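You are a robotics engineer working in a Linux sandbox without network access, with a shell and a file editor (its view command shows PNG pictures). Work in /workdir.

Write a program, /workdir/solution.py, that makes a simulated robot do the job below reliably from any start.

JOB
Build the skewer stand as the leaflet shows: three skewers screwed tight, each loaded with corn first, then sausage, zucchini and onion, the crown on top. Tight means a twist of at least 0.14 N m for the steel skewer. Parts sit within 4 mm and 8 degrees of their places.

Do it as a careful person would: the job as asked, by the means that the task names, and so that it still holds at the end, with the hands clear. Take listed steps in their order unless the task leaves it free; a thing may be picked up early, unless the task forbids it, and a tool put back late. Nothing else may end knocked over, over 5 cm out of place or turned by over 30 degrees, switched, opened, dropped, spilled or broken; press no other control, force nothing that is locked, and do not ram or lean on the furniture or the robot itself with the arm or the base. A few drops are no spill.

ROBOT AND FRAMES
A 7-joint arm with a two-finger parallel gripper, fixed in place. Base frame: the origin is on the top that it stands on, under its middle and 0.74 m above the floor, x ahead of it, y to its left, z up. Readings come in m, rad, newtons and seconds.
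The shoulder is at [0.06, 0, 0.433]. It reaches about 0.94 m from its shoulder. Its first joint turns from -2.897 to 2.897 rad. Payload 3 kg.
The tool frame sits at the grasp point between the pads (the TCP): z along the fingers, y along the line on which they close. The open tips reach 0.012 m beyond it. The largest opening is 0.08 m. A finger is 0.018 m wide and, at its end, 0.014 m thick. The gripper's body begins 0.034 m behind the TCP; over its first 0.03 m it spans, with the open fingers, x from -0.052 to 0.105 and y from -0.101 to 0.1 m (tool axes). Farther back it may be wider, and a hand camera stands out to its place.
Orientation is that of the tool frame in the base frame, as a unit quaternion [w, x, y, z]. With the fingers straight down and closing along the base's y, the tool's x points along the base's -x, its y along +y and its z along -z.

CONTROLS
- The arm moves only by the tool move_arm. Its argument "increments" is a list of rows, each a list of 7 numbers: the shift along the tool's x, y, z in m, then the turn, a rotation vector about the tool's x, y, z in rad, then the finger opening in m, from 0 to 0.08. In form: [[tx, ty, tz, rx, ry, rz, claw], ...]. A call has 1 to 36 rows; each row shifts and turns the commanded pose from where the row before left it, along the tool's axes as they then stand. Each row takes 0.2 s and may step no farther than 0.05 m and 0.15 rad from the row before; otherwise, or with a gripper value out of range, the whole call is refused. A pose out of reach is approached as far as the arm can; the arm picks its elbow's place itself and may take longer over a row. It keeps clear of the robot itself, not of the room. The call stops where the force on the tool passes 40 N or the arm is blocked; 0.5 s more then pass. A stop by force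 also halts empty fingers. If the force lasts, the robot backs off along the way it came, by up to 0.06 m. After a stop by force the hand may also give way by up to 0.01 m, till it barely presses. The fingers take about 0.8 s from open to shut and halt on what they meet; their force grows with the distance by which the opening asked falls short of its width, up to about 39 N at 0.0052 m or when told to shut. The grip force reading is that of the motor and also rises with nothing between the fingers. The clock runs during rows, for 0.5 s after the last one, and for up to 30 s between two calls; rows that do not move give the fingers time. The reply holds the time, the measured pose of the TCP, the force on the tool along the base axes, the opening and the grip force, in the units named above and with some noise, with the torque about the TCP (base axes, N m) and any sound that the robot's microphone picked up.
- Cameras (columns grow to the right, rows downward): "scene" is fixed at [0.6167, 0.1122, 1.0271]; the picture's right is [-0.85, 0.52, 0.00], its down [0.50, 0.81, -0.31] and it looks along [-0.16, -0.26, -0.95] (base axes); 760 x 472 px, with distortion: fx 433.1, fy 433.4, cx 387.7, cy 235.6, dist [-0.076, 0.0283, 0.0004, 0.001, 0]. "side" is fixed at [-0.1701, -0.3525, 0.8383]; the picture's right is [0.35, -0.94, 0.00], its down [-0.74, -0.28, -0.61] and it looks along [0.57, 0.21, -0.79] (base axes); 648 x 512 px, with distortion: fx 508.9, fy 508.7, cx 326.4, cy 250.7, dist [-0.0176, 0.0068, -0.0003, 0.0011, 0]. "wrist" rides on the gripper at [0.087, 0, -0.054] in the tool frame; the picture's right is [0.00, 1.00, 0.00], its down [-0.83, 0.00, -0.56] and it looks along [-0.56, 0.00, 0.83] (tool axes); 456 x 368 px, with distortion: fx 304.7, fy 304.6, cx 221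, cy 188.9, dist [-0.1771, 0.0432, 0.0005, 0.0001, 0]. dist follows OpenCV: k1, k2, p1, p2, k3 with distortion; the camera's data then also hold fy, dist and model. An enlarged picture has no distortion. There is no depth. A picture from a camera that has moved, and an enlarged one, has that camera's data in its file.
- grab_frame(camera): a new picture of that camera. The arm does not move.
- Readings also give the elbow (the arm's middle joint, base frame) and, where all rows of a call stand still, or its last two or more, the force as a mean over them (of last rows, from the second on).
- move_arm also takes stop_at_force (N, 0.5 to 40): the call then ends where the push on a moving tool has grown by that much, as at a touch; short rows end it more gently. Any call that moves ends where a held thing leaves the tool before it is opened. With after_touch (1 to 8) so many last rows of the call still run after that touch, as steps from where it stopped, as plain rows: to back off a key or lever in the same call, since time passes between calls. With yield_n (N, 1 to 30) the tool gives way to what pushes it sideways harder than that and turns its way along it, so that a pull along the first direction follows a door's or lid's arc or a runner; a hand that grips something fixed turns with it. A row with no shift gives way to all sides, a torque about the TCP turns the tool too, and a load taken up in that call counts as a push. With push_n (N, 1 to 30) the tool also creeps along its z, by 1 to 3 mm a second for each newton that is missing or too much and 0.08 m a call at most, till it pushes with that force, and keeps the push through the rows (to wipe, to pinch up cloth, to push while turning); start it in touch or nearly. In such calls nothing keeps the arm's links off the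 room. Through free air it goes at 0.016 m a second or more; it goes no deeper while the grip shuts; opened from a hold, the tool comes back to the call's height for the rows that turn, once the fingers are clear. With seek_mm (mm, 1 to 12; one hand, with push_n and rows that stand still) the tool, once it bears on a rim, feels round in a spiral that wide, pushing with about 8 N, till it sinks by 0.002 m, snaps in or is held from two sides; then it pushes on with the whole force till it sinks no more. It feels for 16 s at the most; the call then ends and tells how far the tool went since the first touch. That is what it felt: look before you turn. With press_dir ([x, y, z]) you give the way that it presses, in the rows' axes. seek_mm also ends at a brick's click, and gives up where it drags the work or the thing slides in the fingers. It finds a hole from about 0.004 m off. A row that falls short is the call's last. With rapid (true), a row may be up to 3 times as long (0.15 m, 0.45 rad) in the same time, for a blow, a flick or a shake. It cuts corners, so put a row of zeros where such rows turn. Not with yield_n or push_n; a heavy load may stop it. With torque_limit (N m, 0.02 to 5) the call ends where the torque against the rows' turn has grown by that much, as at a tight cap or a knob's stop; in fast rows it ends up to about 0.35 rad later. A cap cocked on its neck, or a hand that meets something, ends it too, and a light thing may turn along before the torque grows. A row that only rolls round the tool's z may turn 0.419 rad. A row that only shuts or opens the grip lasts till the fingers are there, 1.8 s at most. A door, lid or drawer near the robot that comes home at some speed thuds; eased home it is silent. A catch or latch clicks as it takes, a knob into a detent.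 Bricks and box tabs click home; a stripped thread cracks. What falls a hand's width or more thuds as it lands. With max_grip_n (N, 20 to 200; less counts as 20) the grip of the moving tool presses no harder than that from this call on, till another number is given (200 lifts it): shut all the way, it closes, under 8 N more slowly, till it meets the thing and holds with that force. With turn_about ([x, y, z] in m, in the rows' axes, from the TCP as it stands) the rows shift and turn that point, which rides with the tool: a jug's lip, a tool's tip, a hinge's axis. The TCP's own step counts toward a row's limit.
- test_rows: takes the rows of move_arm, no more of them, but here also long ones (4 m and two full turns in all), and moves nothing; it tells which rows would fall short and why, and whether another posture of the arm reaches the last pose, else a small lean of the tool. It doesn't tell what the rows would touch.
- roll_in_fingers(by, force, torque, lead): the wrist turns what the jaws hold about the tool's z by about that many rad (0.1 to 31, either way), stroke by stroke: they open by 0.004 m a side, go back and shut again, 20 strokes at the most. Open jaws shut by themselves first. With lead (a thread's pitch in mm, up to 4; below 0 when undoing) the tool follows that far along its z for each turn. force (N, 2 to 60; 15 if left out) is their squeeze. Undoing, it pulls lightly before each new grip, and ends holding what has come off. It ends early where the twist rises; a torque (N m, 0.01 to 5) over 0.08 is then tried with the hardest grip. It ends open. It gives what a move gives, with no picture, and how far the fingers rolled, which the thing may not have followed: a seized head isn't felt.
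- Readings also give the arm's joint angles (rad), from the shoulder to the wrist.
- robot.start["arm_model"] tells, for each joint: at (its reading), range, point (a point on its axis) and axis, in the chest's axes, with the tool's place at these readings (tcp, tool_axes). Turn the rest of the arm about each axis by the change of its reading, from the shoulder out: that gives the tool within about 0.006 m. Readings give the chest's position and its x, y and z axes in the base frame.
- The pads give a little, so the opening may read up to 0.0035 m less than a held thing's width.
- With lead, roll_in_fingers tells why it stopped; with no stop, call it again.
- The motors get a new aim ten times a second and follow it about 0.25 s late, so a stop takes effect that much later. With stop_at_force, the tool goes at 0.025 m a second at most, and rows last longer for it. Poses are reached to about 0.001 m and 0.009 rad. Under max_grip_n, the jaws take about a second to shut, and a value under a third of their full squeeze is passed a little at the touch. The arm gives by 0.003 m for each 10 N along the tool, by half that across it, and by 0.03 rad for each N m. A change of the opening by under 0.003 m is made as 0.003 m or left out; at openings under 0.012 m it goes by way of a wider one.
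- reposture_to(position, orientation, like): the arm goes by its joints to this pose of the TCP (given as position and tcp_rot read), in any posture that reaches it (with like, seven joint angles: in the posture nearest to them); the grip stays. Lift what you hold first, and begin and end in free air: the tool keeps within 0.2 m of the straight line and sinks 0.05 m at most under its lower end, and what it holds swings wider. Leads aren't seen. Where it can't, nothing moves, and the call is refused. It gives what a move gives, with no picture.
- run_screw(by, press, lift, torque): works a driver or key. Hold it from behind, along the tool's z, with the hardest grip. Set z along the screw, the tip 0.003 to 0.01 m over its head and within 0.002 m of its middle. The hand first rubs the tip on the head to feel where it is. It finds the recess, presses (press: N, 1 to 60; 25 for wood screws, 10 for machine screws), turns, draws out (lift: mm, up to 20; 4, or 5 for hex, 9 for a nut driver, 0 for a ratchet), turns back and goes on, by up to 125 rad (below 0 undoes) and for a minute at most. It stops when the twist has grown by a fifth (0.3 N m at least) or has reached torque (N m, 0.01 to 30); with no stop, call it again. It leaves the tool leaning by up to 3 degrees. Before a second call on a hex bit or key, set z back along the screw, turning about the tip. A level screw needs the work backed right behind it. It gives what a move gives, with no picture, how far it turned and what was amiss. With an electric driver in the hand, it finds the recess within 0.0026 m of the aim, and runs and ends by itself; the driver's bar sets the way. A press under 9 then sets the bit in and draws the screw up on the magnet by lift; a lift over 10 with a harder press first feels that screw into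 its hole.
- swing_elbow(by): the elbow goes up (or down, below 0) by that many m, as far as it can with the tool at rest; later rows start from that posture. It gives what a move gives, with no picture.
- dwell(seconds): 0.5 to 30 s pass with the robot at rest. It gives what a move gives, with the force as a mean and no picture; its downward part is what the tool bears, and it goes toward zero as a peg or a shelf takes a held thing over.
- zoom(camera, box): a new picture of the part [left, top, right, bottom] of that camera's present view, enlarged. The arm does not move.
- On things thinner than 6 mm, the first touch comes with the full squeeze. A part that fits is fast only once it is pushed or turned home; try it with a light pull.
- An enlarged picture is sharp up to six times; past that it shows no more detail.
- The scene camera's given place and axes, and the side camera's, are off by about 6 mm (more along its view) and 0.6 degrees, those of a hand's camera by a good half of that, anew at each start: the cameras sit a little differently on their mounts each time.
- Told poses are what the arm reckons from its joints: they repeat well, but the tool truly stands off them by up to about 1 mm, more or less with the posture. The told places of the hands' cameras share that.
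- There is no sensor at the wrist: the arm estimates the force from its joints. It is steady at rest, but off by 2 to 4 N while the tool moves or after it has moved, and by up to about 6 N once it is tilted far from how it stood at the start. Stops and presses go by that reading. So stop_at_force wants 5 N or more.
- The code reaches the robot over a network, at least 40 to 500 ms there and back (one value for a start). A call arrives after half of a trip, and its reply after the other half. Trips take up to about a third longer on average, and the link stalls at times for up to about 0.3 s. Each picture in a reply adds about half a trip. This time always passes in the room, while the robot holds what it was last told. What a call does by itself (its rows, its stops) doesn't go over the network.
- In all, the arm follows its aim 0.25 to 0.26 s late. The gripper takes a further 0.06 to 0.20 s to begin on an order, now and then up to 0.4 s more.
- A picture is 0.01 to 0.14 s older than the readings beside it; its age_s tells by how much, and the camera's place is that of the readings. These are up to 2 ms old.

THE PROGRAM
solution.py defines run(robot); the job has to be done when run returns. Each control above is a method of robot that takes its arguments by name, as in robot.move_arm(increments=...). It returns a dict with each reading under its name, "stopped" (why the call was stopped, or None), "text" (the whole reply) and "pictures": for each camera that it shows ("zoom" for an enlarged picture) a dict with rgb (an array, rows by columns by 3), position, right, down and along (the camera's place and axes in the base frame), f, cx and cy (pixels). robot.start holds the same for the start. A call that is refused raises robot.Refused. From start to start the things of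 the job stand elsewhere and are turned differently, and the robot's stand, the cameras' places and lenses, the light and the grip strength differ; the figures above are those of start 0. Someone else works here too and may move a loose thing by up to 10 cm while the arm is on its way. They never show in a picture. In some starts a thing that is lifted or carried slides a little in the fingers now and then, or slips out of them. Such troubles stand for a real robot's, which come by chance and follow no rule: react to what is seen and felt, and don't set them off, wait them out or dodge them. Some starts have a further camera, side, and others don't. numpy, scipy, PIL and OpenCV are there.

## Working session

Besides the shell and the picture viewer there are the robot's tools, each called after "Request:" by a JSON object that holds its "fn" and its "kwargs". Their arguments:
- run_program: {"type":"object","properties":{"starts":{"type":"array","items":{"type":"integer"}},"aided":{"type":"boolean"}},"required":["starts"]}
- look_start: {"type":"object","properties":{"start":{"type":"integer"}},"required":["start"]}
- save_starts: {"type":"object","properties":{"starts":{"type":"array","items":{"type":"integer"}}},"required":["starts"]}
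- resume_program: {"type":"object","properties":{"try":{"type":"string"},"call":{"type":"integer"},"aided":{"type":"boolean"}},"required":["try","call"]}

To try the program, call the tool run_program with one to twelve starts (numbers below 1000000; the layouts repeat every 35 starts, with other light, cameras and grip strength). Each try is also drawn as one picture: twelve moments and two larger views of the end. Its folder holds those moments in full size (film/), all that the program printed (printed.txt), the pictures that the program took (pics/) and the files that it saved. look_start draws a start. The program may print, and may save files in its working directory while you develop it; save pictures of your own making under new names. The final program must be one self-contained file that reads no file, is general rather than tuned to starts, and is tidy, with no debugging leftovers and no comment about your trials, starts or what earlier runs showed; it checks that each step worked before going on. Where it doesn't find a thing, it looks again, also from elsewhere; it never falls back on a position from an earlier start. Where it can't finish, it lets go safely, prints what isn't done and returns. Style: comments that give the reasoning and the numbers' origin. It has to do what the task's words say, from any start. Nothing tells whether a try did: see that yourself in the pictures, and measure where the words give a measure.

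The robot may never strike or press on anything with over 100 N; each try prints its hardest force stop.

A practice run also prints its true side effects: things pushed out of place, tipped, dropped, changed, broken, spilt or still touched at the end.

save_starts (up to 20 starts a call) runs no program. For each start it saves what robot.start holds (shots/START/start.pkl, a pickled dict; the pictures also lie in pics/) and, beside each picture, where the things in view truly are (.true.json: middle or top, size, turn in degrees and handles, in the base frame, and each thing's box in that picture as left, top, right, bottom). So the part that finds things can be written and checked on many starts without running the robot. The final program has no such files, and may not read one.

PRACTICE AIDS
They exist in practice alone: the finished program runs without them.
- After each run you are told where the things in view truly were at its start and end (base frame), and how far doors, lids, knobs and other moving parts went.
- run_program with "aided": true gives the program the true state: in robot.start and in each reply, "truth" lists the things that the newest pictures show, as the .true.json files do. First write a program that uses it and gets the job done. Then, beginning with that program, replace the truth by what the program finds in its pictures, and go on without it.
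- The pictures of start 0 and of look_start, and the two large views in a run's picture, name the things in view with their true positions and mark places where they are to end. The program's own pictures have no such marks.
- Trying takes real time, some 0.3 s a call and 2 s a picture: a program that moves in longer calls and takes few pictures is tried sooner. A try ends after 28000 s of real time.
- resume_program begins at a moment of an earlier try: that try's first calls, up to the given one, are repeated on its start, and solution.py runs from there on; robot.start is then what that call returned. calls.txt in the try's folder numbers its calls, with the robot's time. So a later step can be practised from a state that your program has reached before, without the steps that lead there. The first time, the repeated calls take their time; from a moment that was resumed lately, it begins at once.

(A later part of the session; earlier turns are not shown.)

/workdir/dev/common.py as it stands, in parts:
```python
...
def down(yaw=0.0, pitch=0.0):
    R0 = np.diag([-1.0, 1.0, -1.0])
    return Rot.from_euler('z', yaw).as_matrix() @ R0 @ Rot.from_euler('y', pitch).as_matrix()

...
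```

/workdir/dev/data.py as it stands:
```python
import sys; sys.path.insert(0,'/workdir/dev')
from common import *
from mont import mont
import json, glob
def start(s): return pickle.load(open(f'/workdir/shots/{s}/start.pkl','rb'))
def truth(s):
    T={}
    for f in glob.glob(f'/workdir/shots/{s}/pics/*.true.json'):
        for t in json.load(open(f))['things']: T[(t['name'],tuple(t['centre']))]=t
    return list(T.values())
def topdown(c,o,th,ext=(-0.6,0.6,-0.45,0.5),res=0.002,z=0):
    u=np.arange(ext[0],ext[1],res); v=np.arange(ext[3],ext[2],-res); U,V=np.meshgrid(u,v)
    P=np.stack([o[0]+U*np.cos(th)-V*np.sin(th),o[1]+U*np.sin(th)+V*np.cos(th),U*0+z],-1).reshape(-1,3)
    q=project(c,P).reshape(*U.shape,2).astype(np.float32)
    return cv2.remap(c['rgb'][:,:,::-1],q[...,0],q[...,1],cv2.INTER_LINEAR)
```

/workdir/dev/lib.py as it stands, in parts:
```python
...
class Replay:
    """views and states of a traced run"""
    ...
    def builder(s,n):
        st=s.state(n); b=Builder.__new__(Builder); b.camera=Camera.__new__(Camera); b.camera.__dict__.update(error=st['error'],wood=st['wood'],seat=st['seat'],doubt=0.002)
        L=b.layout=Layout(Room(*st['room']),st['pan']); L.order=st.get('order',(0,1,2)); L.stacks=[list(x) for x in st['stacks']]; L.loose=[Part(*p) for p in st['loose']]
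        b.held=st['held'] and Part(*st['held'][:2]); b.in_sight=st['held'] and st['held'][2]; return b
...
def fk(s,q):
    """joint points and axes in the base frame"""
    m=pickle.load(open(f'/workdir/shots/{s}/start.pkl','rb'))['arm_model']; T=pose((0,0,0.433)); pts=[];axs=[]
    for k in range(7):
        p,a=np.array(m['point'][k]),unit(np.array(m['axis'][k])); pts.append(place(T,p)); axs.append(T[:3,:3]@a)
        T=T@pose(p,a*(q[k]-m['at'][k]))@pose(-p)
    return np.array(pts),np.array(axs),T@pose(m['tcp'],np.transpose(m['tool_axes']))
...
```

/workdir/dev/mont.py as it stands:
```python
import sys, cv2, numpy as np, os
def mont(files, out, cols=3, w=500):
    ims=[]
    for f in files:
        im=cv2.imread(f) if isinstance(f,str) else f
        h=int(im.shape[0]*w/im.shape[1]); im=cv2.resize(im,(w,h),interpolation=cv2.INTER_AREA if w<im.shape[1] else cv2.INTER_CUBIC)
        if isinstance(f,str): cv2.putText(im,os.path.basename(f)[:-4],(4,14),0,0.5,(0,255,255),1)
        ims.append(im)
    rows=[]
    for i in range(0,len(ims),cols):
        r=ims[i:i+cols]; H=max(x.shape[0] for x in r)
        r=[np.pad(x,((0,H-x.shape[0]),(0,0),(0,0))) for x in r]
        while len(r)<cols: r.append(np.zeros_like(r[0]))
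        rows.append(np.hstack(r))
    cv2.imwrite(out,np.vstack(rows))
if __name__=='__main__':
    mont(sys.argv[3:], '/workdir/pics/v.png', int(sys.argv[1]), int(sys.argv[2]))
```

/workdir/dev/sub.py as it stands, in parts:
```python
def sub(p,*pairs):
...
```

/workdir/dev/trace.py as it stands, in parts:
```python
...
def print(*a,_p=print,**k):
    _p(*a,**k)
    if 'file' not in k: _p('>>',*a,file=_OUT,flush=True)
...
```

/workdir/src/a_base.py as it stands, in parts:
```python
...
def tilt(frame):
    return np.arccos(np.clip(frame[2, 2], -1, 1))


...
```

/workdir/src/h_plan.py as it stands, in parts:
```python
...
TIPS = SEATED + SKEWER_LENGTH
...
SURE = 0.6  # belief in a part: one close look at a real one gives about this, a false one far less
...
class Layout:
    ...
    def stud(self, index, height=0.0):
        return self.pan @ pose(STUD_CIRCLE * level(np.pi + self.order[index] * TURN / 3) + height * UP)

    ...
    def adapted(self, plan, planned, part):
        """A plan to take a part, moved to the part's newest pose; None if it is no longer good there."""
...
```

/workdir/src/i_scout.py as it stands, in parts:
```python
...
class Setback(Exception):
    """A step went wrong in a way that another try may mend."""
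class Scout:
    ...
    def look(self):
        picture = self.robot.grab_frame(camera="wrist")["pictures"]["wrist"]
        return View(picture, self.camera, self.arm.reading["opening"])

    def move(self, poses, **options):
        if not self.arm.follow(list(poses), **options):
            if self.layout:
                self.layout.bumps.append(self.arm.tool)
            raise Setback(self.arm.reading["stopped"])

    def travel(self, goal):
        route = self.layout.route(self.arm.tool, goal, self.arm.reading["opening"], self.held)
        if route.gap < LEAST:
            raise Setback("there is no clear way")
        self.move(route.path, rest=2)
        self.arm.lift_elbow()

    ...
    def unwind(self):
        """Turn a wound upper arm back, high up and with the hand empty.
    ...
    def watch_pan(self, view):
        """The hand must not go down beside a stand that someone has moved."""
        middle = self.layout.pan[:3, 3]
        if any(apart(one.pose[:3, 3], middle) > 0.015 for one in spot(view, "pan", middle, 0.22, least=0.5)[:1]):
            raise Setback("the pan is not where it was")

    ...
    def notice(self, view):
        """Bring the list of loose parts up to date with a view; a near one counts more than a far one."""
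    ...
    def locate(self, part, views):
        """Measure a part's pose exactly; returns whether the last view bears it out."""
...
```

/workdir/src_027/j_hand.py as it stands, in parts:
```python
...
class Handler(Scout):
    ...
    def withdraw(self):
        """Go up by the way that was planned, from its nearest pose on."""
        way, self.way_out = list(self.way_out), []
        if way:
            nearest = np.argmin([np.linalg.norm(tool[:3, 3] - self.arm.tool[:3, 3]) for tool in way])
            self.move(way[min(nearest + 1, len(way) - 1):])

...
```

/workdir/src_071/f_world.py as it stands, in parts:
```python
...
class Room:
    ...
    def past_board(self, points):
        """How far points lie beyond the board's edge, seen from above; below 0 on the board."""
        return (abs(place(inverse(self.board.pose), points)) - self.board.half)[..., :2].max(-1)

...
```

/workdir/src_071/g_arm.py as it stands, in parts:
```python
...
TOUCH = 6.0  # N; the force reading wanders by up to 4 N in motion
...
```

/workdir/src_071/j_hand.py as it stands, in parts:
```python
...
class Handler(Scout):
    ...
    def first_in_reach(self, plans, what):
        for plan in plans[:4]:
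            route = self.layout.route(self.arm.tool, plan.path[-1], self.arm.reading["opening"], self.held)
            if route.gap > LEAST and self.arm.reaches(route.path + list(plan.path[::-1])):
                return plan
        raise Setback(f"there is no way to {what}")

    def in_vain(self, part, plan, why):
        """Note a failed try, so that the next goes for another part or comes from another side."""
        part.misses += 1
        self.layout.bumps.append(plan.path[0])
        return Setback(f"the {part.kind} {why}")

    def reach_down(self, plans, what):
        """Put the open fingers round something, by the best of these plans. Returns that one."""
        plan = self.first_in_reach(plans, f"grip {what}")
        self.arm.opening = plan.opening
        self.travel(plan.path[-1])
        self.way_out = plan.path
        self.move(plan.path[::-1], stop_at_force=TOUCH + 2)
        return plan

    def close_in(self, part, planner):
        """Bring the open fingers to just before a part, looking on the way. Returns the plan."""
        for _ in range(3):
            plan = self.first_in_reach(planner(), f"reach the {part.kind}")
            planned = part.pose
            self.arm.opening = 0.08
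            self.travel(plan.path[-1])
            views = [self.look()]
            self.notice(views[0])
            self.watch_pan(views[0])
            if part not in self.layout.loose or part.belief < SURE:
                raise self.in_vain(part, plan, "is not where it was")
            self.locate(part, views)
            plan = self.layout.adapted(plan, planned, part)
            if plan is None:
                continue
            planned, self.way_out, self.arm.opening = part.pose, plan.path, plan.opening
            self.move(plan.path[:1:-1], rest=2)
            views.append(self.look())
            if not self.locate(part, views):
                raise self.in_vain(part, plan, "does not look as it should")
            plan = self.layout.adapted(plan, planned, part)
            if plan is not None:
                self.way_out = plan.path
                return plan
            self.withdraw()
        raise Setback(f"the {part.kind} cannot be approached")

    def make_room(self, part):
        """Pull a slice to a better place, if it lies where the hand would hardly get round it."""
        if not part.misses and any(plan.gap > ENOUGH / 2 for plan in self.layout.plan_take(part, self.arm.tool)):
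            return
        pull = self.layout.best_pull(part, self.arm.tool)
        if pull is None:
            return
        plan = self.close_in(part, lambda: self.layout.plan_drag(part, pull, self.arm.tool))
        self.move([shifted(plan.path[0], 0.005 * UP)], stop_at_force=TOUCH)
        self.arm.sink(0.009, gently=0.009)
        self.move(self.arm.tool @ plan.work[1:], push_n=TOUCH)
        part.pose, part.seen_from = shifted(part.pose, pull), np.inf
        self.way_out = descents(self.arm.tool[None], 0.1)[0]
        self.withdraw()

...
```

```bash
cd /workdir && grep -n -B12 -A25 "forearm" runs/072_start139/trace.txt | cut -c1-200 | head -80; grep -n -B2 -A12 "TIGHTEN 0" runs/072_start137/trace.txt | cut -c1-160; sed -n '/TIGHTEN 0/,/SCREW_ON 1/p' runs/072_start137/trace.txt | grep "twist\|skewer" | cut -c1-100
```

```text
73-338/738   !  heard: thud z 0.1552 F [0.0, -0.3, -0.7]
74-341/740   in_place True looks 1 true-est [-0.9  0.9  0. ] tilt 0
75-341/740 LOAD corn 2
76-344/748   elbow -0.21 -> -0.21 q3 0.33 [-0.1  0.  -0.1]
77-347/751   locate 2 corn True [0.656 0.226 0.009] tilt 0 true-est [-0.2  0.5  0. ] tilt 0
78-347/751   plan gap 30 lean 0.15 r 0.64 twist 99 q3 0.25
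79-354/761   held o 0.0451 ref-est [-0.4 -0.  -0.6] now-ref [ 0.  -0.1 -0.1] 0.2 deg s0.95 true-est [-1.6  0.5  0.2] tilt 0
80-357/768   sink off [ 0.1 -0. ] -> [0.3 0.1] z 0.1279
81-358/769   !  heard: thud z 0.1457 F [0.2, 0.1, -0.1]
82-361/772   in_place True looks 1 true-est [-0.5  0.5  0. ] tilt 0
83-361/772 LOAD sausage 0
84-363/779   elbow 0.43 -> 0.43 q3 1.96 [0. 0. 0.]
85:365/782   ! stopped in row 7: the arm was blocked (forearm on something outside) z 0.073 F [0.9, -1.3, -3.2]
86:>> Try 1 to put sausage on skewer 1 failed: stopped in row 7: the arm was blocked (forearm on something outside); the commanded pose is now the measured one
87-375/795   follow_pan [-0.1  0.1] 0.05 deg true-est [0.2 1.1 0. ] tilt 0
88-375/795 LOAD sausage 0
89-377/798   elbow 0.41 -> 0.25 q3 0.60 [ 0.  -0.1 -0.2]
90-377/798   reposture from [-0.2  -0.42  0.6   2.63  0.3   0.88 -0.53]
91-384/810   locate 2 sausage True [ 0.459 -0.042  0.   ] tilt 0 true-est [-0.8 -0.   0. ] tilt 0
92-384/810   plan gap 12 lean 0.00 r 0.40 twist -16 q3 -0.02
93->> Try 2 to put sausage on skewer 1 failed: there is no way to put the sausage on
94-396/828   follow_pan [0.2 0.1] -0.02 deg true-est [0. 1. 0.] tilt 0
95-396/828 SET_DOWN
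96-400/844   ! stopped in row 23: touch z 0.016 F [0.2, 0.2, 0.0]
97-400/844   sink off [ 0.1 -0. ] -> [  1.3 244. ] z -0.0016
98-402/847 LOAD sausage 0
99-405/856   elbow -0.72 -> -0.16 q3 0.31 [-0.5  0.5 -0.4]
100-408/859   locate 2 sausage True [0.703 0.314 0.   ] tilt 0 true-est [-0.4  0.6 -0. ] tilt 0
101-408/859   plan gap 19 lean 0.45 r 0.72 twist 41 q3 0.29
102-415/870   held o 0.0307 ref-est [-0.1 -0.1  0.8] now-ref [-0.2  0.   0.2] 1.5 deg s0.67 true-est [-0.3 -0.4  1.1] tilt 0
103-420/879   sink off [ 0.2 -0.3] -> [ 0.4 -0.2] z 0.1273
104-424/883   in_place True looks 1 true-est [ 0.5 -0.2  0. ] tilt 0
105-424/883 LOAD sausage 1
106-429/891   locate 2 sausage True [0.796 0.223 0.   ] tilt 0 true-est [-0.4 -0.1  0. ] tilt 0
107-429/891   plan gap 17 lean 0.45 r 0.77 twist 51 q3 0.18
108-436/903   held o 0.0292 ref-est [ 0.  -0.1  0.2] now-ref [-0.1 -0.1  0. ] 0.1 deg s0.81 true-est [-0.5  0.  -0.1] tilt 0
109-441/912   sink off [-0.4  0.1] -> [-0.  -0.2] z 0.1278
110-445/915   in_place True looks 1 true-est [-0.9  0.3  0. ] tilt 0
111-445/915 LOAD sausage 2
8-76/151   sink off [-0.3  0.1] -> [-0.7  0.5] z 0.0173
9-82/194   skewer [(0.092, -67.0, 0)]
10:82/194 TIGHTEN 0
11-84/200   elbow -0.25 -> -0.16 q3 -0.41 [ 0.   0.  -0.1]
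12-84/200   reposture from [-0.63 -0.38 -0.41  2.64 -0.2   0.87 -0.85]
13-94/216   follow_pan [-0.2  0.5] -0.24 deg true-est [-0.5 -0.8  0. ] tilt 0
14-101/237   twist 0.02 0.0279
15-105/245   twist 0.16 0.0283
16-109/252   twist 0.14 0.0283
17-113/259   twist 0.18 0.0281
18-117/266   twist 0.10 0.0283
19-121/273   twist 0.13 0.0281
20-130/289   follow_pan [-0.1  1.8] -1.21 deg true-est [-0.7 -0.7  0. ] tilt 0
21-138/302   follow_pan [ 0.4 -0.1] 0.02 deg true-est [-1.  -0.6  0. ] tilt 0
22-145/325   twist 0.05 0.0281
101/237   twist 0.02 0.0279
105/245   twist 0.16 0.0283
109/252   twist 0.14 0.0283
113/259   twist 0.18 0.0281
117/266   twist 0.10 0.0283
121/273   twist 0.13 0.0281
145/325   twist 0.05 0.0281
149/333   twist 0.02 0.0283
153/340   twist 0.14 0.0284
157/347   twist 0.16 0.0281
161/354   twist 0.12 0.0283
165/361   twist 0.09 0.0283
189/412   twist 0.14 0.0283
193/419   twist 0.12 0.0283
197/427   twist 0.04 0.0283
201/434   twist 0.08 0.0283
205/440   twist 0.00 0.0283
209/447   twist 0.17 0.0281
>> Skewer 1 was turned till the pads slipped; the twist felt like 0.16 N m.
218/463   skewer [(0.092, -90.0, 0)]
```

```bash
cd /workdir && grep -n -B10 -A12 "no way to put the crown" runs/072_start145/trace.txt | cut -c1-200; grep -n -B14 -A3 "cannot be approached" runs/072_start146/trace.txt | cut -c1-200 | head -90
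```

```text
143-566/1144   in_place True looks 1 true-est [-0.6  0.5  0. ] tilt 0
144-566/1144 LOAD onion 2
145-571/1154   locate 2 onion True [0.541 0.271 0.009] tilt 0 true-est [-0.3 -0.5  0. ] tilt 0
146-571/1154   plan gap 30 lean 0.30 r 0.55 twist 46 q3 0.01
147-578/1164   held o 0.0442 ref-est [0.1 0.2 0.4] now-ref [-0.  -0.1  0.1] 0.1 deg s0.82 true-est [-0.5 -0.8  0.2] tilt 0
148-583/1173   sink off [ 0.5 -0.4] -> [0.4 0.8] z 0.1283
149-587/1176   in_place True looks 1 true-est [-0.2 -0.6  0. ] tilt 0
150-587/1176 LOAD crown 2
151-595/1188   locate 2 crown True [ 0.369 -0.271  0.   ] tilt 0 true-est [ -7.1 -16.4   0. ] tilt 0
152-595/1188   plan gap 16 lean 0.15 r 0.41 twist -43 q3 -0.28
153:>> Try 1 to put the crown on failed: there is no way to put the crown on
154-607/1207   follow_pan [-0.  -0.1] -0.04 deg true-est [-0.4 -0.7  0. ] tilt 0
155-607/1207 SET_DOWN
156-610/1214   ! stopped in row 2: the held thing left the tool heard: thud z 0.1384 F [-1.3, 1.0, -0.2]
157-612/1216 LOAD crown 2
158-619/1226   locate 2 crown True [0.361 0.361 0.   ] tilt 0 true-est [-1.1 -0.2  0. ] tilt 0
159-619/1226   plan gap 30 lean 0.45 r 0.47 twist 41 q3 -0.03
160-626/1236   held o 0.0228 ref-est [0.2 0.2 0.5] now-ref [ 0.2  0.  -0. ] 0.3 deg s0.85 true-est [-0.9  0.5  0.6] tilt 0
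161-631/1244   sink off [0.3 0.1] -> [-0.4 -0.4] z 0.1470
162-635/1248   in_place True looks 1 true-est [-0.  -0.1  0. ] tilt 0
163->> The stand is built.
164-636/1250 END real 1259 cpu 71
89-342/776   locate 2 sausage True [ 0.503 -0.541  0.   ] tilt 0 true-est [-0.4 -1.1  0. ] tilt 0
90-342/776   plan gap 22 lean 0.15 r 0.70 twist 28 q3 -0.12
91-349/789   held o 0.0294 ref-est [-0.4 -0.  -0.5] now-ref [ 0.1 -0.   0.1] 0.2 deg s0.81 true-est [ 0.1 -1.   0.7] tilt 0
92-353/800   sink off [-0.  -0.1] -> [-0.1  0. ] z 0.1274
93-357/804   in_place True looks 1 true-est [ 0.3 -0.1  0. ] tilt 0
94-357/804 LOAD sausage 1
95-362/815   locate 2 sausage True [ 0.609 -0.312  0.   ] tilt 0 true-est [-0.4 -0.6 -0. ] tilt 0
96-362/815   plan gap 6 lean 0.00 r 0.63 twist 7 q3 -0.04
97-369/830   held o 0.0306 ref-est [-0.2  0.1 -0. ] now-ref [-0.1 -0.   0.1] 0.3 deg s0.85 true-est [-0.4 -0.3  0.2] tilt 0
98-369/830   pan moved [0.7 0.6] -0.09 deg
99-371/838   sink off [-0.2 -0. ] -> [ 0.1 -0.2] z 0.1296
100-375/842   in_place True looks 1 true-est [-0.4 -0.6  0. ] tilt 0
101-375/842 LOAD sausage 2
102-383/858   locate 2 sausage True [ 0.566 -0.16   0.   ] tilt 0 true-est [ 0.4 -0.7  0. ] tilt 0
103:>> Try 1 to put sausage on skewer 3 failed: the sausage cannot be approached
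104-396/882   follow_pan [-0.5 -0.1] 0.10 deg true-est [ 0.1 -1.1  0. ] tilt 0
105-396/882 LOAD sausage 2
106-401/891   locate 2 sausage True [ 0.566 -0.16   0.   ] tilt 0 true-est [ 0.2 -0.9  0. ] tilt 0
107:>> Try 2 to put sausage on skewer 3 failed: the sausage cannot be approached
108-417/921   follow_pan [0.  0.1] -0.07 deg true-est [ 0.1 -1.2  0. ] tilt 0
109-417/921 LOAD sausage 2
110-425/937   locate 2 sausage True [ 0.565 -0.16   0.   ] tilt 0 true-est [ 0.6 -0.7  0. ] tilt 0
111:>> Try 3 to put sausage on skewer 3 failed: the sausage cannot be approached
112-438/961   follow_pan [0.2 0. ] 0.02 deg true-est [-0.1 -1.2  0. ] tilt 0
113-438/961 LOAD sausage 2
114-443/970   locate 2 sausage True [ 0.566 -0.16   0.   ] tilt 0 true-est [ 0.3 -0.7  0. ] tilt 0
115-452/985   locate 2 sausage True [ 0.565 -0.16   0.   ] tilt 0 true-est [ 0.5 -0.6  0. ] tilt 0
116:>> Try 4 to put sausage on skewer 3 failed: the sausage cannot be approached
117-462/1004   follow_pan [ 0.  -0.1] 0.05 deg true-est [-0.1 -1.2  0. ] tilt 0
118-462/1004 LOAD sausage 2
119-467/1014   locate 2 sausage True [ 0.565 -0.16   0.   ] tilt 0 true-est [ 0.6 -0.7 -0. ] tilt 0
```

```bash
cd /workdir && cat > dev/t134.py <<'E'
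from lib import *
R=Replay('072_start139')
for c in R.calls[358:378]+R.calls[383:397]:
    print(c[0],c[2],None if c[3] is None else np.round(c[3],3),None if c[5] is None else np.round(c[5],2),c[9])
b=R.builder(365); L=b.layout
c=R.calls[364]; pts,axs,T=fk(139%35,c[5]); print(pts, T[:3,3], c[3])
print('studs',[L.stud(i,TIPS)[:3,3] for i in range(3)])
E
cd dev && OMP_NUM_THREADS=1 python3 t134.py; ls ../runs/072_start139 ../runs/072_start139/film; grep -h "plan gap" ../runs/072*/trace.txt ../runs/064*/trace.txt ../runs/05[89]*/trace.txt | awk '{q=$NF; if(q<0)q=-q; b=int(q/0.25); h[b]++} END{for(i=0;i<12;i++)print i*0.25,h[i]}'
```

```text
359 move_arm [0.358 0.116 0.21 ] [-0.22 -0.13  0.62  2.88  0.3   0.52 -2.94] None
360 move_arm [0.358 0.116 0.21 ] [-0.22 -0.13  0.62  2.88  0.3   0.52 -2.94] None
361 grab_frame None None None
362 test_rows None None None
363 move_arm [0.457 0.088 0.21 ] [-1.51 -0.44  1.96  2.57 -0.22  0.68 -0.94] None
364 grab_frame None None None
365 move_arm [ 0.454 -0.007  0.073] [-2.05 -0.82  2.39  2.56 -0.08  0.22 -1.05] stopped in row 7: the arm was blocked (forearm on something outside); the commanded pose is now the measured one
366 move_arm [0.457 0.087 0.21 ] [-1.51 -0.44  1.96  2.57 -0.2   0.67 -0.97] None
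367 grab_frame None None None
368 move_arm [0.364 0.13  0.21 ] [-0.33 -0.16  0.84  2.93  0.35  0.33 -1.83] None
369 move_arm [0.364 0.129 0.21 ] [-0.33 -0.16  0.83  2.93  0.36  0.34 -1.84] None
370 grab_frame None None None
371 move_arm [0.364 0.129 0.211] [-0.32 -0.16  0.83  2.93  0.37  0.34 -1.85] None
372 move_arm [0.364 0.129 0.209] [-0.52 -0.2   1.07  2.92  0.53  0.35 -0.67] None
373 move_arm [0.364 0.129 0.21 ] [-0.53 -0.2   1.07  2.92  0.52  0.37 -0.66] None
374 grab_frame None None None
375 move_arm [0.364 0.129 0.21 ] [-0.53 -0.21  1.08  2.92  0.52  0.36 -0.65] None
376 move_arm [0.429 0.156 0.36 ] [-0.46 -0.52  0.86  2.62  0.48  0.94 -0.67] None
377 swing_elbow [0.429 0.156 0.36 ] [-0.2  -0.42  0.6   2.63  0.3   0.88 -0.53] None
378 reposture_to [0.428 0.156 0.36 ] [ 0.15 -0.36  0.25  2.64  0.12  0.86 -0.39] None
384 grab_frame None None None
385 move_arm [ 0.459 -0.042  0.016] [-0.12  0.73 -0.01  2.52 -0.12 -0.1   0.38] None
386 move_arm [ 0.459 -0.042  0.016] [-0.12  0.73 -0.01  2.52 -0.11 -0.1   0.38] None
387 grab_frame None None None
388 move_arm [ 0.459 -0.041  0.21 ] [-0.19  0.04  0.09  2.72 -0.02  0.38  0.3 ] None
389 move_arm [0.364 0.129 0.226] [ 0.16 -0.19  0.28  2.95  0.14  0.38 -0.39] None
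390 move_arm [0.364 0.129 0.225] [ 0.17 -0.19  0.27  2.94  0.14  0.38 -0.4 ] None
391 grab_frame None None None
392 move_arm [0.364 0.129 0.226] [ 0.16 -0.19  0.28  2.95  0.13  0.38 -0.39] None
393 move_arm [0.363 0.128 0.226] [-0.01 -0.21  0.48  2.94  0.26  0.39  0.82] None
394 move_arm [0.364 0.129 0.227] [-0.01 -0.21  0.48  2.94  0.26  0.4   0.82] None
395 grab_frame None None None
396 move_arm [0.364 0.129 0.226] [-0.02 -0.2   0.49  2.94  0.25  0.39  0.83] None
397 test_rows None None None
[[0.06   0.     0.433 ]
 [0.06   0.     0.433 ]
 [0.1662 0.204  0.6498]
 [0.2352 0.2146 0.6059]
 [0.3786 0.0738 0.2685]
 [0.3786 0.0738 0.2685]
 [0.455  0.049  0.1555]] [ 0.4548 -0.0077  0.0731] [0.4542, -0.007, 0.073]
studs [array([0.3025, 0.069 , 0.17  ]), array([0.2888, 0.1404, 0.17  ]), array([0.3575, 0.1165, 0.17  ])]
../runs/072_start139:
calls.txt
film
film.png
pics
printed.txt
solution.py
states.pkl
trace.txt

../runs/072_start139/film:
00_0s.png
01_34s.png
02_74s.png
03_132s.png
04_207s.png
05_293s.png
06_409s.png
07_581s.png
08_754s.png
09_933s.png
10_1094s.png
11_1278s.png
0 541
0.25 140
0.5 47
0.75 21
1 3
1.25 
1.5 
1.75 
2 
2.25 
2.5 
2.75 
```

```bash
cd /workdir && cat > dev/t135.py <<'E'
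from lib import *
R=Replay('072_start146')
for c in R.calls[374:400]:
    print(c[0],c[2],None if c[3] is None else np.round(c[3],3),None if c[5] is None else np.round(c[5],2),c[9])
for n in (375,378,381,383):
    b=R.builder(n); L=b.layout
    part=[p for p in L.loose if p.kind=='sausage']; print(n,[(p.spot,np.degrees(tilt(p.pose)),p.belief) for p in part], L.room.past_board(part[0].spot))
E
cd dev && OMP_NUM_THREADS=1 python3 t135.py; sed -n '101,125p' ../runs/072_start146/trace.txt | cut -c1-150
```

```text
375 grab_frame None None None
376 test_rows None None None
377 move_arm [ 0.569 -0.157  0.208] [-0.47  0.37  0.19  2.2  -0.29  0.71 -0.58] None
378 grab_frame None None None
379 test_rows None None None
380 move_arm [ 0.568 -0.15   0.21 ] [-0.33  0.34  0.09  2.25 -0.55  0.64 -0.32] None
381 grab_frame None None None
382 move_arm [ 0.568 -0.15   0.066] [-0.24  0.7  -0.04  2.12 -0.74  0.43 -0.09] None
383 grab_frame None None None
384 move_arm [ 0.568 -0.15   0.21 ] [-0.32  0.34  0.08  2.25 -0.56  0.64 -0.3 ] None
385 test_rows None None None
386 move_arm [ 0.572 -0.157  0.21 ] [-0.45  0.37  0.17  2.19 -0.27  0.71 -0.58] None
387 grab_frame None None None
388 grab_frame None None None
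389 move_arm [ 0.225 -0.35   0.211] [-0.87  0.01 -0.25  2.77  0.    0.36 -0.3 ] None
390 move_arm [ 0.226 -0.35   0.21 ] [-0.87  0.02 -0.25  2.77  0.    0.36 -0.3 ] None
391 grab_frame None None None
392 move_arm [ 0.226 -0.35   0.21 ] [-0.87  0.02 -0.25  2.77  0.    0.36 -0.3 ] None
393 move_arm [ 0.225 -0.35   0.21 ] [-0.88  0.02 -0.25  2.77  0.03  0.36 -1.62] None
394 move_arm [ 0.225 -0.35   0.21 ] [-0.88  0.02 -0.25  2.77 -0.    0.35 -1.6 ] None
395 grab_frame None None None
396 move_arm [ 0.225 -0.35   0.21 ] [-0.88  0.02 -0.25  2.77  0.03  0.36 -1.63] None
397 test_rows None None None
398 move_arm [ 0.564 -0.164  0.209] [-0.33  0.34  0.06  2.26 -0.52  0.64 -0.76] None
399 grab_frame None None None
400 move_arm [ 0.564 -0.164  0.065] [-0.26  0.7  -0.05  2.14 -0.67  0.38 -0.57] None
375 [(array([ 0.5624, -0.1597,  0.    ]), np.float64(0.0), 1.0)] 0.030718653946613023
378 [(array([ 0.5624, -0.1597,  0.    ]), np.float64(0.0), 1.0)] 0.030718653946613023
381 [(array([ 0.563 , -0.1684,  0.0041]), np.float64(16.890377997435046), 1.0)] 0.022021646392856725
383 [(array([ 0.563 , -0.1683,  0.0039]), np.float64(17.282834245201176), 1.0)] 0.02211833390498516
375/842 LOAD sausage 2
383/858   locate 2 sausage True [ 0.566 -0.16   0.   ] tilt 0 true-est [ 0.4 -0.7  0. ] tilt 0
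>> Try 1 to put sausage on skewer 3 failed: the sausage cannot be approached
396/882   follow_pan [-0.5 -0.1] 0.10 deg true-est [ 0.1 -1.1  0. ] tilt 0
396/882 LOAD sausage 2
401/891   locate 2 sausage True [ 0.566 -0.16   0.   ] tilt 0 true-est [ 0.2 -0.9  0. ] tilt 0
>> Try 2 to put sausage on skewer 3 failed: the sausage cannot be approached
417/921   follow_pan [0.  0.1] -0.07 deg true-est [ 0.1 -1.2  0. ] tilt 0
417/921 LOAD sausage 2
425/937   locate 2 sausage True [ 0.565 -0.16   0.   ] tilt 0 true-est [ 0.6 -0.7  0. ] tilt 0
>> Try 3 to put sausage on skewer 3 failed: the sausage cannot be approached
438/961   follow_pan [0.2 0. ] 0.02 deg true-est [-0.1 -1.2  0. ] tilt 0
438/961 LOAD sausage 2
443/970   locate 2 sausage True [ 0.566 -0.16   0.   ] tilt 0 true-est [ 0.3 -0.7  0. ] tilt 0
452/985   locate 2 sausage True [ 0.565 -0.16   0.   ] tilt 0 true-est [ 0.5 -0.6  0. ] tilt 0
>> Try 4 to put sausage on skewer 3 failed: the sausage cannot be approached
462/1004   follow_pan [ 0.  -0.1] 0.05 deg true-est [-0.1 -1.2  0. ] tilt 0
462/1004 LOAD sausage 2
467/1014   locate 2 sausage True [ 0.565 -0.16   0.   ] tilt 0 true-est [ 0.6 -0.7 -0. ] tilt 0
467/1014   plan gap 19 lean 0.15 r 0.53 twist 40 q3 0.13
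474/1028   held o 0.0302 ref-est [-0.2  0.   0.1] now-ref [-0.2  0.   0.2] 0.2 deg s0.80 true-est [ 0.1 -0.2  0.3] tilt 0
476/1036   sink off [ 0.1 -0.1] -> [-0.3  0.2] z 0.1301
480/1040   in_place True looks 1 true-est [-0.4 -0.4  0. ] tilt 0
480/1040 LOAD zucchini 0
485/1049   locate 2 zucchini True [ 0.534 -0.347  0.009] tilt 0 true-est [ 0.2 -0.5  0. ] tilt 0
```

```bash
cd /workdir && python3 - <<'E'
import sys; sys.path.insert(0,'dev')
from sub import sub
sub('src/j_hand.py',
("    def close_in(","    def make_room"),
'''    def close_in(self, part, planner):
        """Bring the open fingers to just before a part, looking on the way. Returns the plan.

        One view cannot tell a slice that is propped up from one that lies flat a little
        farther off, so the earlier views count too when the hand has to come anew.
        """
        views = []
        for _ in range(4):
            plan = self.first_in_reach(planner(), f"reach the {part.kind}")
            planned = part.pose
            self.come_over(plan.path[-1], 0.08)
            views.append(self.look())
            self.notice(views[-1])
            self.watch_pan(views[-1])
            if part not in self.layout.loose or part.belief < SURE:
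                raise self.in_vain(part, plan, "is not where it was")
            self.locate(part, views[-3:])
            plan = self.layout.adapted(plan, planned, part)
            if plan is None:
                continue
            planned, self.way_out, self.arm.opening = part.pose, plan.path, plan.opening
            self.move(plan.path[:1:-1], rest=2)
            views.append(self.look())
            if not self.locate(part, views[-3:]):
                raise self.in_vain(part, plan, "does not look as it should")
            plan = self.layout.adapted(plan, planned, part)
            if plan is not None:
                self.way_out = plan.path
                return plan
            self.withdraw()
        raise Setback(f"the {part.kind} cannot be approached")

''',
'''        self.arm.opening = plan.opening
        self.travel(plan.path[-1])
        self.way_out = plan.path
        self.move(plan.path[::-1], stop_at_force=TOUCH + 2)
''','''        self.come_over(plan.path[-1], plan.opening)
        self.way_out = plan.path
        self.move(plan.path[::-1], stop_at_force=TOUCH + 2)
''',
'''    def reach_down(self, plans, what):
''','''    def come_over(self, goal, opening):
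        """Travel to where the empty hand is to go down. There, a wound arm would swing its forearm aside."""
        self.arm.opening = opening
        self.travel(goal)
        if self.arm.winding > 1.2:
            self.unwind()
            self.travel(goal)

    def reach_down(self, plans, what):
''')
E
grep -n -B4 -A8 "does not look" runs/072_start136/trace.txt runs/072_start142/trace.txt | cut -c1-170;  grep -n -B4 -A8 "has slid" runs/072_start145/trace.txt runs/072_start142/trace.txt | cut -c1-190
```

```text
runs/072_start136/trace.txt-65-289/549   !  heard: thud z 0.1458 F [0.7, -0.8, -1.0]
runs/072_start136/trace.txt-66-292/552   in_place True looks 1 true-est [-0.9  1.4  0. ] tilt 0
runs/072_start136/trace.txt-67-292/552 LOAD corn 1
runs/072_start136/trace.txt-68-297/559   locate 2 corn False [ 0.72  -0.174  0.   ] tilt 0 true-est [ -1.5 -89.3   0. ] tilt 0
runs/072_start136/trace.txt:69:>> Try 1 to put corn on skewer 2 failed: the corn does not look as it should
runs/072_start136/trace.txt-70-307/573   follow_pan [0. 0.] -0.13 deg true-est [-0.4  0.2  0. ] tilt 0
runs/072_start136/trace.txt-71-307/573 LOAD corn 1
runs/072_start136/trace.txt-72-312/583   locate 2 corn True [ 0.719 -0.264  0.   ] tilt 0 true-est [-0.4  0.6  0. ] tilt 0
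runs/072_start136/trace.txt-73-312/583   plan gap 4 lean 0.00 r 0.71 twist -1 q3 -0.13
runs/072_start136/trace.txt-74-319/594   held o 0.0448 ref-est [ 0.1 -0.2 -0.4] now-ref [ 0.2 -0.1 -0.1] 0.0 deg s0.84 true-est [0.2 0.  0.6] tilt 1
runs/072_start136/trace.txt-75-321/601   sink off [-0.3 -0.1] -> [-0.4  0.2] z 0.1303
runs/072_start136/trace.txt-76-322/602   !  heard: thud z 0.1468 F [0.0, -0.2, -0.6]
runs/072_start136/trace.txt-77-325/604   in_place True looks 1 true-est [-0.1 -0.3  0. ] tilt 0
--
runs/072_start142/trace.txt-96-408/900   sink off [-0.   0.3] -> [0.2 0.2] z 0.1289
runs/072_start142/trace.txt-97-412/904   in_place True looks 1 true-est [-0.2  0.   0. ] tilt 0
runs/072_start142/trace.txt-98-412/904 LOAD zucchini 0
runs/072_start142/trace.txt-99-417/912   locate 2 zucchini False [0.547 0.143 0.009] tilt 0 true-est [ 93.7 -19.5   0. ] tilt 0
runs/072_start142/trace.txt:100:>> Try 1 to put zucchini on skewer 1 failed: the zucchini does not look as it should
runs/072_start142/trace.txt-101-427/925   follow_pan [-0.2 -0.1] 0.01 deg true-est [ 0.3 -0.1  0. ] tilt 0
runs/072_start142/trace.txt-102-427/925 LOAD zucchini 0
runs/072_start142/trace.txt-103-432/932   locate 2 zucchini True [0.641 0.123 0.009] tilt 0 true-est [0.3 0.2 0. ] tilt 0
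runs/072_start142/trace.txt-104-432/932   plan gap 30 lean 0.15 r 0.59 twist 71 q3 -0.21
runs/072_start142/trace.txt-105-439/943   held o 0.0407 ref-est [ 0.3 -0.   0.5] now-ref [ 0.2 -0.1 -0.1] 0.4 deg s0.84 true-est [-0.4  0.   0.4] tilt 0
runs/072_start142/trace.txt-106-443/952   sink off [-0.1  0.1] -> [0.3 0.1] z 0.1297
runs/072_start142/trace.txt-107-447/956   in_place True looks 1 true-est [ 0.1 -0.3  0. ] tilt 0
runs/072_start142/trace.txt-108-447/956 LOAD zucchini 1
runs/072_start145/trace.txt-129-518/1060 LOAD onion 1
runs/072_start145/trace.txt-130-523/1073   locate 2 onion True [0.666 0.19  0.009] tilt 0 true-est [-0.3 -0.8  0. ] tilt 0
runs/072_start145/trace.txt-131-523/1073   plan gap 27 lean 0.30 r 0.64 twist 140 q3 0.14
runs/072_start145/trace.txt-132-530/1084   held o 0.042 ref-est [-0.2  0.2 -0.5] now-ref [-0.2 -0.  -0.2] 0.3 deg s0.40 true-est [ -0.3  -0.3 -16.5] tilt 3
runs/072_start145/trace.txt:133:>> Try 1 to put onion on skewer 2 failed: the onion has slid in the fingers
runs/072_start145/trace.txt-134-539/1096   follow_pan [ 0.4 -0.2] -0.07 deg true-est [-0.5 -0.6  0. ] tilt 0
runs/072_start145/trace.txt-135-539/1096 SET_DOWN
runs/072_start145/trace.txt-136-542/1101   elbow -0.23 -> -0.09 q3 0.21 [0.  0.4 0.4]
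runs/072_start145/trace.txt-137-543/1109   ! stopped in row 4: touch z 0.044 F [-0.4, 1.5, -1.2]
runs/072_start145/trace.txt-138-545/1112 LOAD onion 1
runs/072_start145/trace.txt-139-550/1120   locate 2 onion True [0.663 0.339 0.009] tilt 0 true-est [ 0.1 -0.4  0. ] tilt 0
runs/072_start145/trace.txt-140-550/1120   plan gap 26 lean 0.30 r 0.69 twist 83 q3 0.12
runs/072_start145/trace.txt-141-557/1131   held o 0.0446 ref-est [-0.1  0.1 -0.5] now-ref [-0.   0.1 -0.1] 0.1 deg s1.00 true-est [-0.2 -1.7  0.6] tilt 0
--
runs/072_start142/trace.txt-127-511/1051 LOAD onion 1
runs/072_start142/trace.txt-128-516/1058   locate 2 onion True [0.678 0.197 0.009] tilt 0 true-est [-0.   0.2  0. ] tilt 0
runs/072_start142/trace.txt-129-516/1058   plan gap 30 lean 0.00 r 0.65 twist -3 q3 -0.16
runs/072_start142/trace.txt-130-523/1071   held o 0.044 ref-est [ 0.1 -0.1  0.4] now-ref [0.5 0.1 0.8] 0.4 deg s0.25 true-est [  0.1  -1.1 -11.3] tilt 4
runs/072_start142/trace.txt:131:>> Try 1 to put onion on skewer 2 failed: the onion has slid in the fingers
runs/072_start142/trace.txt-132-532/1083   follow_pan [-0.2 -0.2] -0.13 deg true-est [ 0.3 -0.1  0. ] tilt 0
runs/072_start142/trace.txt-133-532/1083 SET_DOWN
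runs/072_start142/trace.txt-134-536/1098   ! stopped in row 9: touch z 0.0286 F [-0.4, 0.2, 1.6]
runs/072_start142/trace.txt-135-536/1098   sink off [ 0.4 -0.1] -> [  6.  270.2] z 0.0119
runs/072_start142/trace.txt-136-538/1101 LOAD onion 1
runs/072_start142/trace.txt-137-541/1107   elbow -0.28 -> -0.18 q3 0.25 [-0.2 -0.2 -0.4]
runs/072_start142/trace.txt-138-544/1109   locate 2 onion True [0.732 0.285 0.   ] tilt 0 true-est [0.9 0.4 0. ] tilt 0
runs/072_start142/trace.txt-139-544/1109   plan gap 13 lean 0.15 r 0.73 twist 22 q3 0.19
```

```bash
cd /workdir && cat src/*.py > /tmp/pure.py; python3 dev/names.py /tmp/pure.py; grep -n '.\{111,\}' src/*.py | cut -c1-190; grep -n "\.use\b\|\.frames\|wrap(.*,\|self.work\|\.count\b" src/*.py | cut -c1-140
```

```text
unused local side finger
unused local grow finger
unused local inner finger
unused local eye corner_shape
unused local eye leaflet_shape
unused local eye board_shape
unused local across __init__
unused local room spot_askew
unused local match fit_askew
unused local tab spot_pan
unused local eye skewer_shape
unused local step rim
unused local frame part_boxes
unused local middle hide_part
unused local radius hide_part
unused local elbow __init__
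unused local points distance
unused local top ways_out
unused local tools descents
unused local without built
unused local missing likely
unused local yaws plan_drag
unused local hand plan_drag
unused local values genexpr
unused local self plan_strokes
unused local index plan_strokes
unused local drop plan_strokes
unused local low route
unused local high route
unused local room find_pan
unused local kind sure_of
unused local others examine
unused local start turning
unused local lead turning
unused local stud turning
unused local plan tighten
unused local start tighten
no attribute self.FORE 772
no attribute arm.STRETCHED 1180
no attribute self.STRETCHED 789
no attribute self.FORE 767
no attribute self.UPPER 767
no attribute self.FORE 767
never read ['use', 'frames']
lines 2150 over 110: 68 over 100: 188
src/c_room.py:83:    corner = fit(corner_shape, find_corner(views), views, (0.01, 0.01, 0, 0, 0, 0.025), 0.03, slack=0.002).pose
src/e_spot.py:21:    "zucchini": Food(0.0215, 0.022, 0.0211, Colour((-0.38, -0.25), (-0.19, -0.11)), Colour((-0.4, 0.3), (-1.5, -0.6))),
src/e_spot.py:99:    """For trial poses of a slice: how much of it the view would show, and how much of that has its colours."""
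src/e_spot.py:104:                      food.radius * (0.55 + 0.1 * abs(steps)) * outward + np.sign(steps) * food.height / 2 * UP])
src/e_spot.py:108:    match = np.where(np.arange(len(body)) < len(outward), likeness(tones, food.skin), likeness(tones, food.cut))
src/e_spot.py:113:    """The same for a toppled skewer: its upper side is cooler or brighter than what lies to its left and right."""
src/e_spot.py:131:    for shift, turn in ((0.004, 1.1), (0.005, 0.4), (0.004, 0.15), (0.003, 0.07), (0.0015, 0.04), (0.0007, 0.02)):
src/e_spot.py:132:        trials = np.vstack([best, *(best + random.normal(size=(200, *best.shape)) * (shift, shift, shift, turn, turn))])
src/e_spot.py:156:    """A red knob with three steel arms round it. A sausage is less pink, an onion's skin pinker and cooler."""
src/e_spot.py:178:    score = ring_mean(iron(tones, tones), 0.068, 0.082, cell) - ring_mean(iron(tones, tones), 0.089, 0.103, cell)
src/e_spot.py:184:        found.append(Sighting(value * handle.max(), pose(point - PAN_HEIGHT * UP, angles[handle.argmax()] * UP)))
src/e_tshapes.py:51:                  round_edge(RING_RADIUS, RING_HEIGHT, ANY, ring, 24, lambda outward, _: outward @ unit(ring) > -0.8)]
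src/e_tshapes.py:55:SHAPES = {"skewer": skewer_shape, "crown": crown_shape, **{kind: slice_shape(food) for kind, food in FOODS.items()}}
src/f_world.py:62:                + [((HANDLE_END - 0.01, side * (HANDLE_SIDE - 0.01), 0), 0.011, PAN_HEIGHT) for side in (-1, 1)]
src/f_world.py:70:    return [Box((-radius, -radius, 0), (radius, radius, height), frame @ pose(middle), min(radius, height) / 2.5)
src/f_world.py:83:        view.hide(place(frame, np.vstack([circle(radius + 0.002, z, 12, middle) for z in (-0.001, height + 0.002)])))
src/f_world.py:106:            bend = np.arccos(((span ** 2 + self.FORE ** 2 - self.UPPER ** 2) / (2 * span * self.FORE)).clip(-1, 1))
src/f_world.py:140:        self.prop = Box((-0.13, LEAFLET_FROM + OVERHANG, 0), (0, LEAFLET_TO - OVERHANG, length), leaflet @ slope)
src/f_world.py:152:        ends = product([-0.002], [*LEAFLET_FROM + inward, *LEAFLET_TO - inward], line([0], [length], 0.01)[:, 0])
src/f_world.py:175:        local, half, beyond = place(inverse(self.board.pose), spot) * [1, 1, 0], self.board.half, self.past_board(spot)
src/f_world.py:178:            outward = self.board.pose[:3, :3] @ unit((local - local.clip(0.01 - half, half - 0.01)) * [1, 1, 0])
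src/f_world.py:181:            propped = pose(spot + np.sin(lean) * (radius * UP - height * outward), lean * np.cross(UP, outward))
src/h_plan.py:84:        self.order = (0, 1, 2)  # the studs in the order of work, in thirds of a turn from the handle's opposite
src/h_plan.py:93:        return self.pan @ pose(LEVELS[kind] * UP, np.pi * UP) if kind == "crown" else self.stud(index, LEVELS[kind])
src/h_plan.py:109:            parts += [part for rank, part in enumerate(known) if rank < missing or missing and part.belief >= SURE]
src/h_plan.py:131:                least = self.room.clearance(tools[live].reshape(-1, 4, 4), boxes, points).reshape(live.sum(), -1).min(1)
src/h_plan.py:144:            merit -= 0.01 * ramp(apart(ends[:, :3, 3], bump[:3, 3]), 0.1, 0.05) * ramp(turn_between(ends, bump), 0.8, 0)
src/h_plan.py:197:            cost = 0.008 * tilt(inverse(later) @ grip) + 0.002 * abs(pitch) + 0.05 * lever + REGRIP * (not stands)
src/h_plan.py:202:                # A rod lies so low that both fingertips must get down to the table: the jaws had better be level.
src/h_plan.py:218:        for length, angle in product((0.03, 0.06, 0.09), bearing(part.spot) + np.radians(np.arange(90, 271, 22.5))):
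src/h_plan.py:219:            rims = np.vstack([circle(FOODS[part.kind].radius, 0.005, 16, part.spot + share * length * level(angle))
src/h_plan.py:225:        return next((pulls[k] for k in np.argsort(-gains) if gains[k] > 0.003 and self.plan_drag(part, pulls[k], like)), None)
src/h_plan.py:235:            hand = pose(turn=(0, pitch, 0)) @ pose((-np.copysign(0.009, pitch), side * 0.04, 0.012)) @ FINGERS_DOWN
src/h_plan.py:238:                @ pose((top_of(part.kind) - 0.001) * UP, (-side * np.interp(share, (0, 1 / 3), (roll, 0.1)), 0, 0)) @ hand
src/h_plan.py:277:            return self.plan_put(held, home, TIPS, like) or self.plan_put(held, shifted(home, 0.015 * UP), TIPS, like)
src/h_plan.py:294:            found.append(Plan(least_ease[first] + 0.003 * np.log(angle), least_gap[first], paths[first], opening, angle))
src/h_plan.py:318:            turn = Rotation.align_vectors([UP, (1, 0, 0)], [rod, (1, 0, 0)], weights=[np.inf, 1])[0].as_matrix()
src/h_plan.py:342:        """Ways to draw the pan 0.03 away from the leaflet by a bare stud; none unless that helps with the feet."""
src/h_plan.py:370:            first, rest = (self.gaps(np.array(leg)[:, None], opening, held, joints=leg is legs[1]).min() for leg in legs)
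src/h_plan.py:381:            hand_pose(SHOULDER * [1, 1, 0] + radius * level(bearing(point) + aside) + height * UP, twist, pitch)
src/h_plan.py:383:                (-0.3, 0, 0.3), (0.33, 0.42, 0.51, 0.6), (0.24, 0.31), TURN / 4 * np.arange(-1, 3), (0, 0.3, 0.55))])
src/h_plan.py:387:        cost = np.linalg.norm(point - eyes, axis=1) + 0.8 * (1 - dot(sight, axes)[:, 0]) + 0.6 * (1 + sight[:, 2])
src/h_plan.py:390:        return next((tools[k] for k in np.argsort(cost) if gaps[k] > 0.025 and self.room.in_line(eyes[k], point)), None)
src/h_plan.py:399:        room = np.minimum(cKDTree(self.points()[:, :2]).query(places[:, :2])[0], self.room.distance(places) - 0.06)
src/h_plan.py:401:        room = np.minimum(room, apart(places, self.pan[:3, 3]) - 2 * PAN_RADIUS)  # the hand's room for the feet
src/i_scout.py:55:            if self.arm.winding > 1.0 and not self.held and self.layout.gaps(goal[None, None], 0.08)[0] > ENOUGH:
src/i_scout.py:134:            pan, support, _ = fit(pan_shape, pan, views, (doubt, doubt, 0, 0, 0, 10 * doubt), reach, share * seat_doubt)
src/i_scout.py:152:        if any(apart(one.pose[:3, 3], middle) > 0.015 for one in spot(view, "pan", middle, 0.22, least=0.5)[:1]):
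src/i_scout.py:165:        return (view.tones(circle(0.028, 0, 12, top)).seen.all() and unit(view.eye - top) @ part.pose[:3, 2] > 0.75
src/i_scout.py:180:        # The corn's pale core looks like a zucchini, so corn goes first where two kinds are seen in one place.
src/i_scout.py:186:            if not self.plausible(view, kind, top) or any(apart(top, other.spot) < 0.02 for other in confirmed):
src/i_scout.py:209:        return [part for part in self.layout.loose if part.kind == kind and part.belief >= SURE and part.misses < 2]
src/i_scout.py:223:        """Search till so many loose parts of a kind are known, or till one is found that is down; returns that one.
src/i_scout.py:232:            for middle in [] if kind == "crown" else fresh + spot_askew(self.hide_known(view, known), kind, self.layout.room):
src/i_scout.py:240:        """The part of this kind that three views show about here, if it is down or has dropped into the pan."""
src/i_scout.py:253:            standing = fit(skewer_shape, pose((*middle[:2], 0.008)), views, (0.007, 0.007, 0.008, 0, 0, 0), 0.02)
src/i_scout.py:254:            found, real = (standing, True) if standing.support > 0.7 and standing.count > 90 else (found, real)
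src/j_hand.py:8:PECKS = [np.zeros(3), *circle(0.0011, 0, 6)[[0, 3, 1, 4, 2, 5]], *circle(0.0022, 0, 10)[[0, 5, 1, 6, 9, 4, 2, 7, 8, 3]]]
src/j_hand.py:88:        if not part.misses and any(plan.gap > ENOUGH / 2 for plan in self.layout.plan_take(part, self.arm.tool)):
src/j_hand.py:136:        before, after = (view.pixels(place(view.tool @ frame, outline)) for frame in (self.in_sight, now.pose))
src/j_hand.py:137:        slide = np.linalg.norm(after - before, axis=1).mean() * np.linalg.norm(place(view.tool, now.pose[:3, 3]) - view.eye) / view.focal[0]
src/j_hand.py:141:            self.held.pose = squared(now.pose @ inverse(self.in_sight) @ self.held.pose, GRIPS[self.held.kind][0])
src/j_hand.py:149:        """Stand the held part on a free, level place, to take it anew. It is in doubt till it is seen there."""
src/k_job.py:51:        self.take(min(parts, key=lambda part: apart(part.spot, middle) - 2 * part.belief + 0.3 * part.misses), puts)
src/k_job.py:59:            self.layout.pan, self.way_out = shifted(self.layout.pan, plan.work), backed(plan.path, plan.work, 1)
src/k_job.py:84:        plan = self.reach_down(self.layout.plan_strokes(index), "the rod") if self.layout.stacks[index] else self.set_on(index)
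src/k_job.py:134:                self.take(min(self.layout.likely(), key=lambda part: apart(part.spot, self.layout.pan[:3, 3])))
src/k_job.py:150:            plan = self.first_in_reach(layout.plan_load(self.held, index, self.arm.tool), f"put the {kind} on")
src/a_base.py:66:def wrap(angle, period=TURN):
src/d_fit.py:60:        self.strength, self.use = strength[use], use
src/f_world.py:136:        self.corner, self.frames = corner, (leaflet, board)
src/h_plan.py:101:        return NEEDED[kind] - sum(stack.count(kind) for stack in self.stacks)
src/h_plan.py:139:        merit -= 0.003 * ramp(abs(wrap(arm.twist - TWIST_MIDDLE)), TWIST_PLAY - 0.5, TWIST_PLAY)
src/i_scout.py:251:        real = found.support > (0.7 if kind in FOODS else 0.78) and found.count > 35
src/i_scout.py:254:            found, real = (standing, True) if standing.support > 0.7 and standing.count > 90 else (found, real)
src/i_scout.py:275:        if last.support < 0.33 or last.count < 24:
src/i_scout.py:284:            return found.support > 0.6 and found.count >= 24 and abs(found.pose - part.pose)[2, 3] < 0.004
src/i_scout.py:292:        if found.count >= 40 and found.support < 0.6:
src/i_scout.py:294:        if found.count >= 40:
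```

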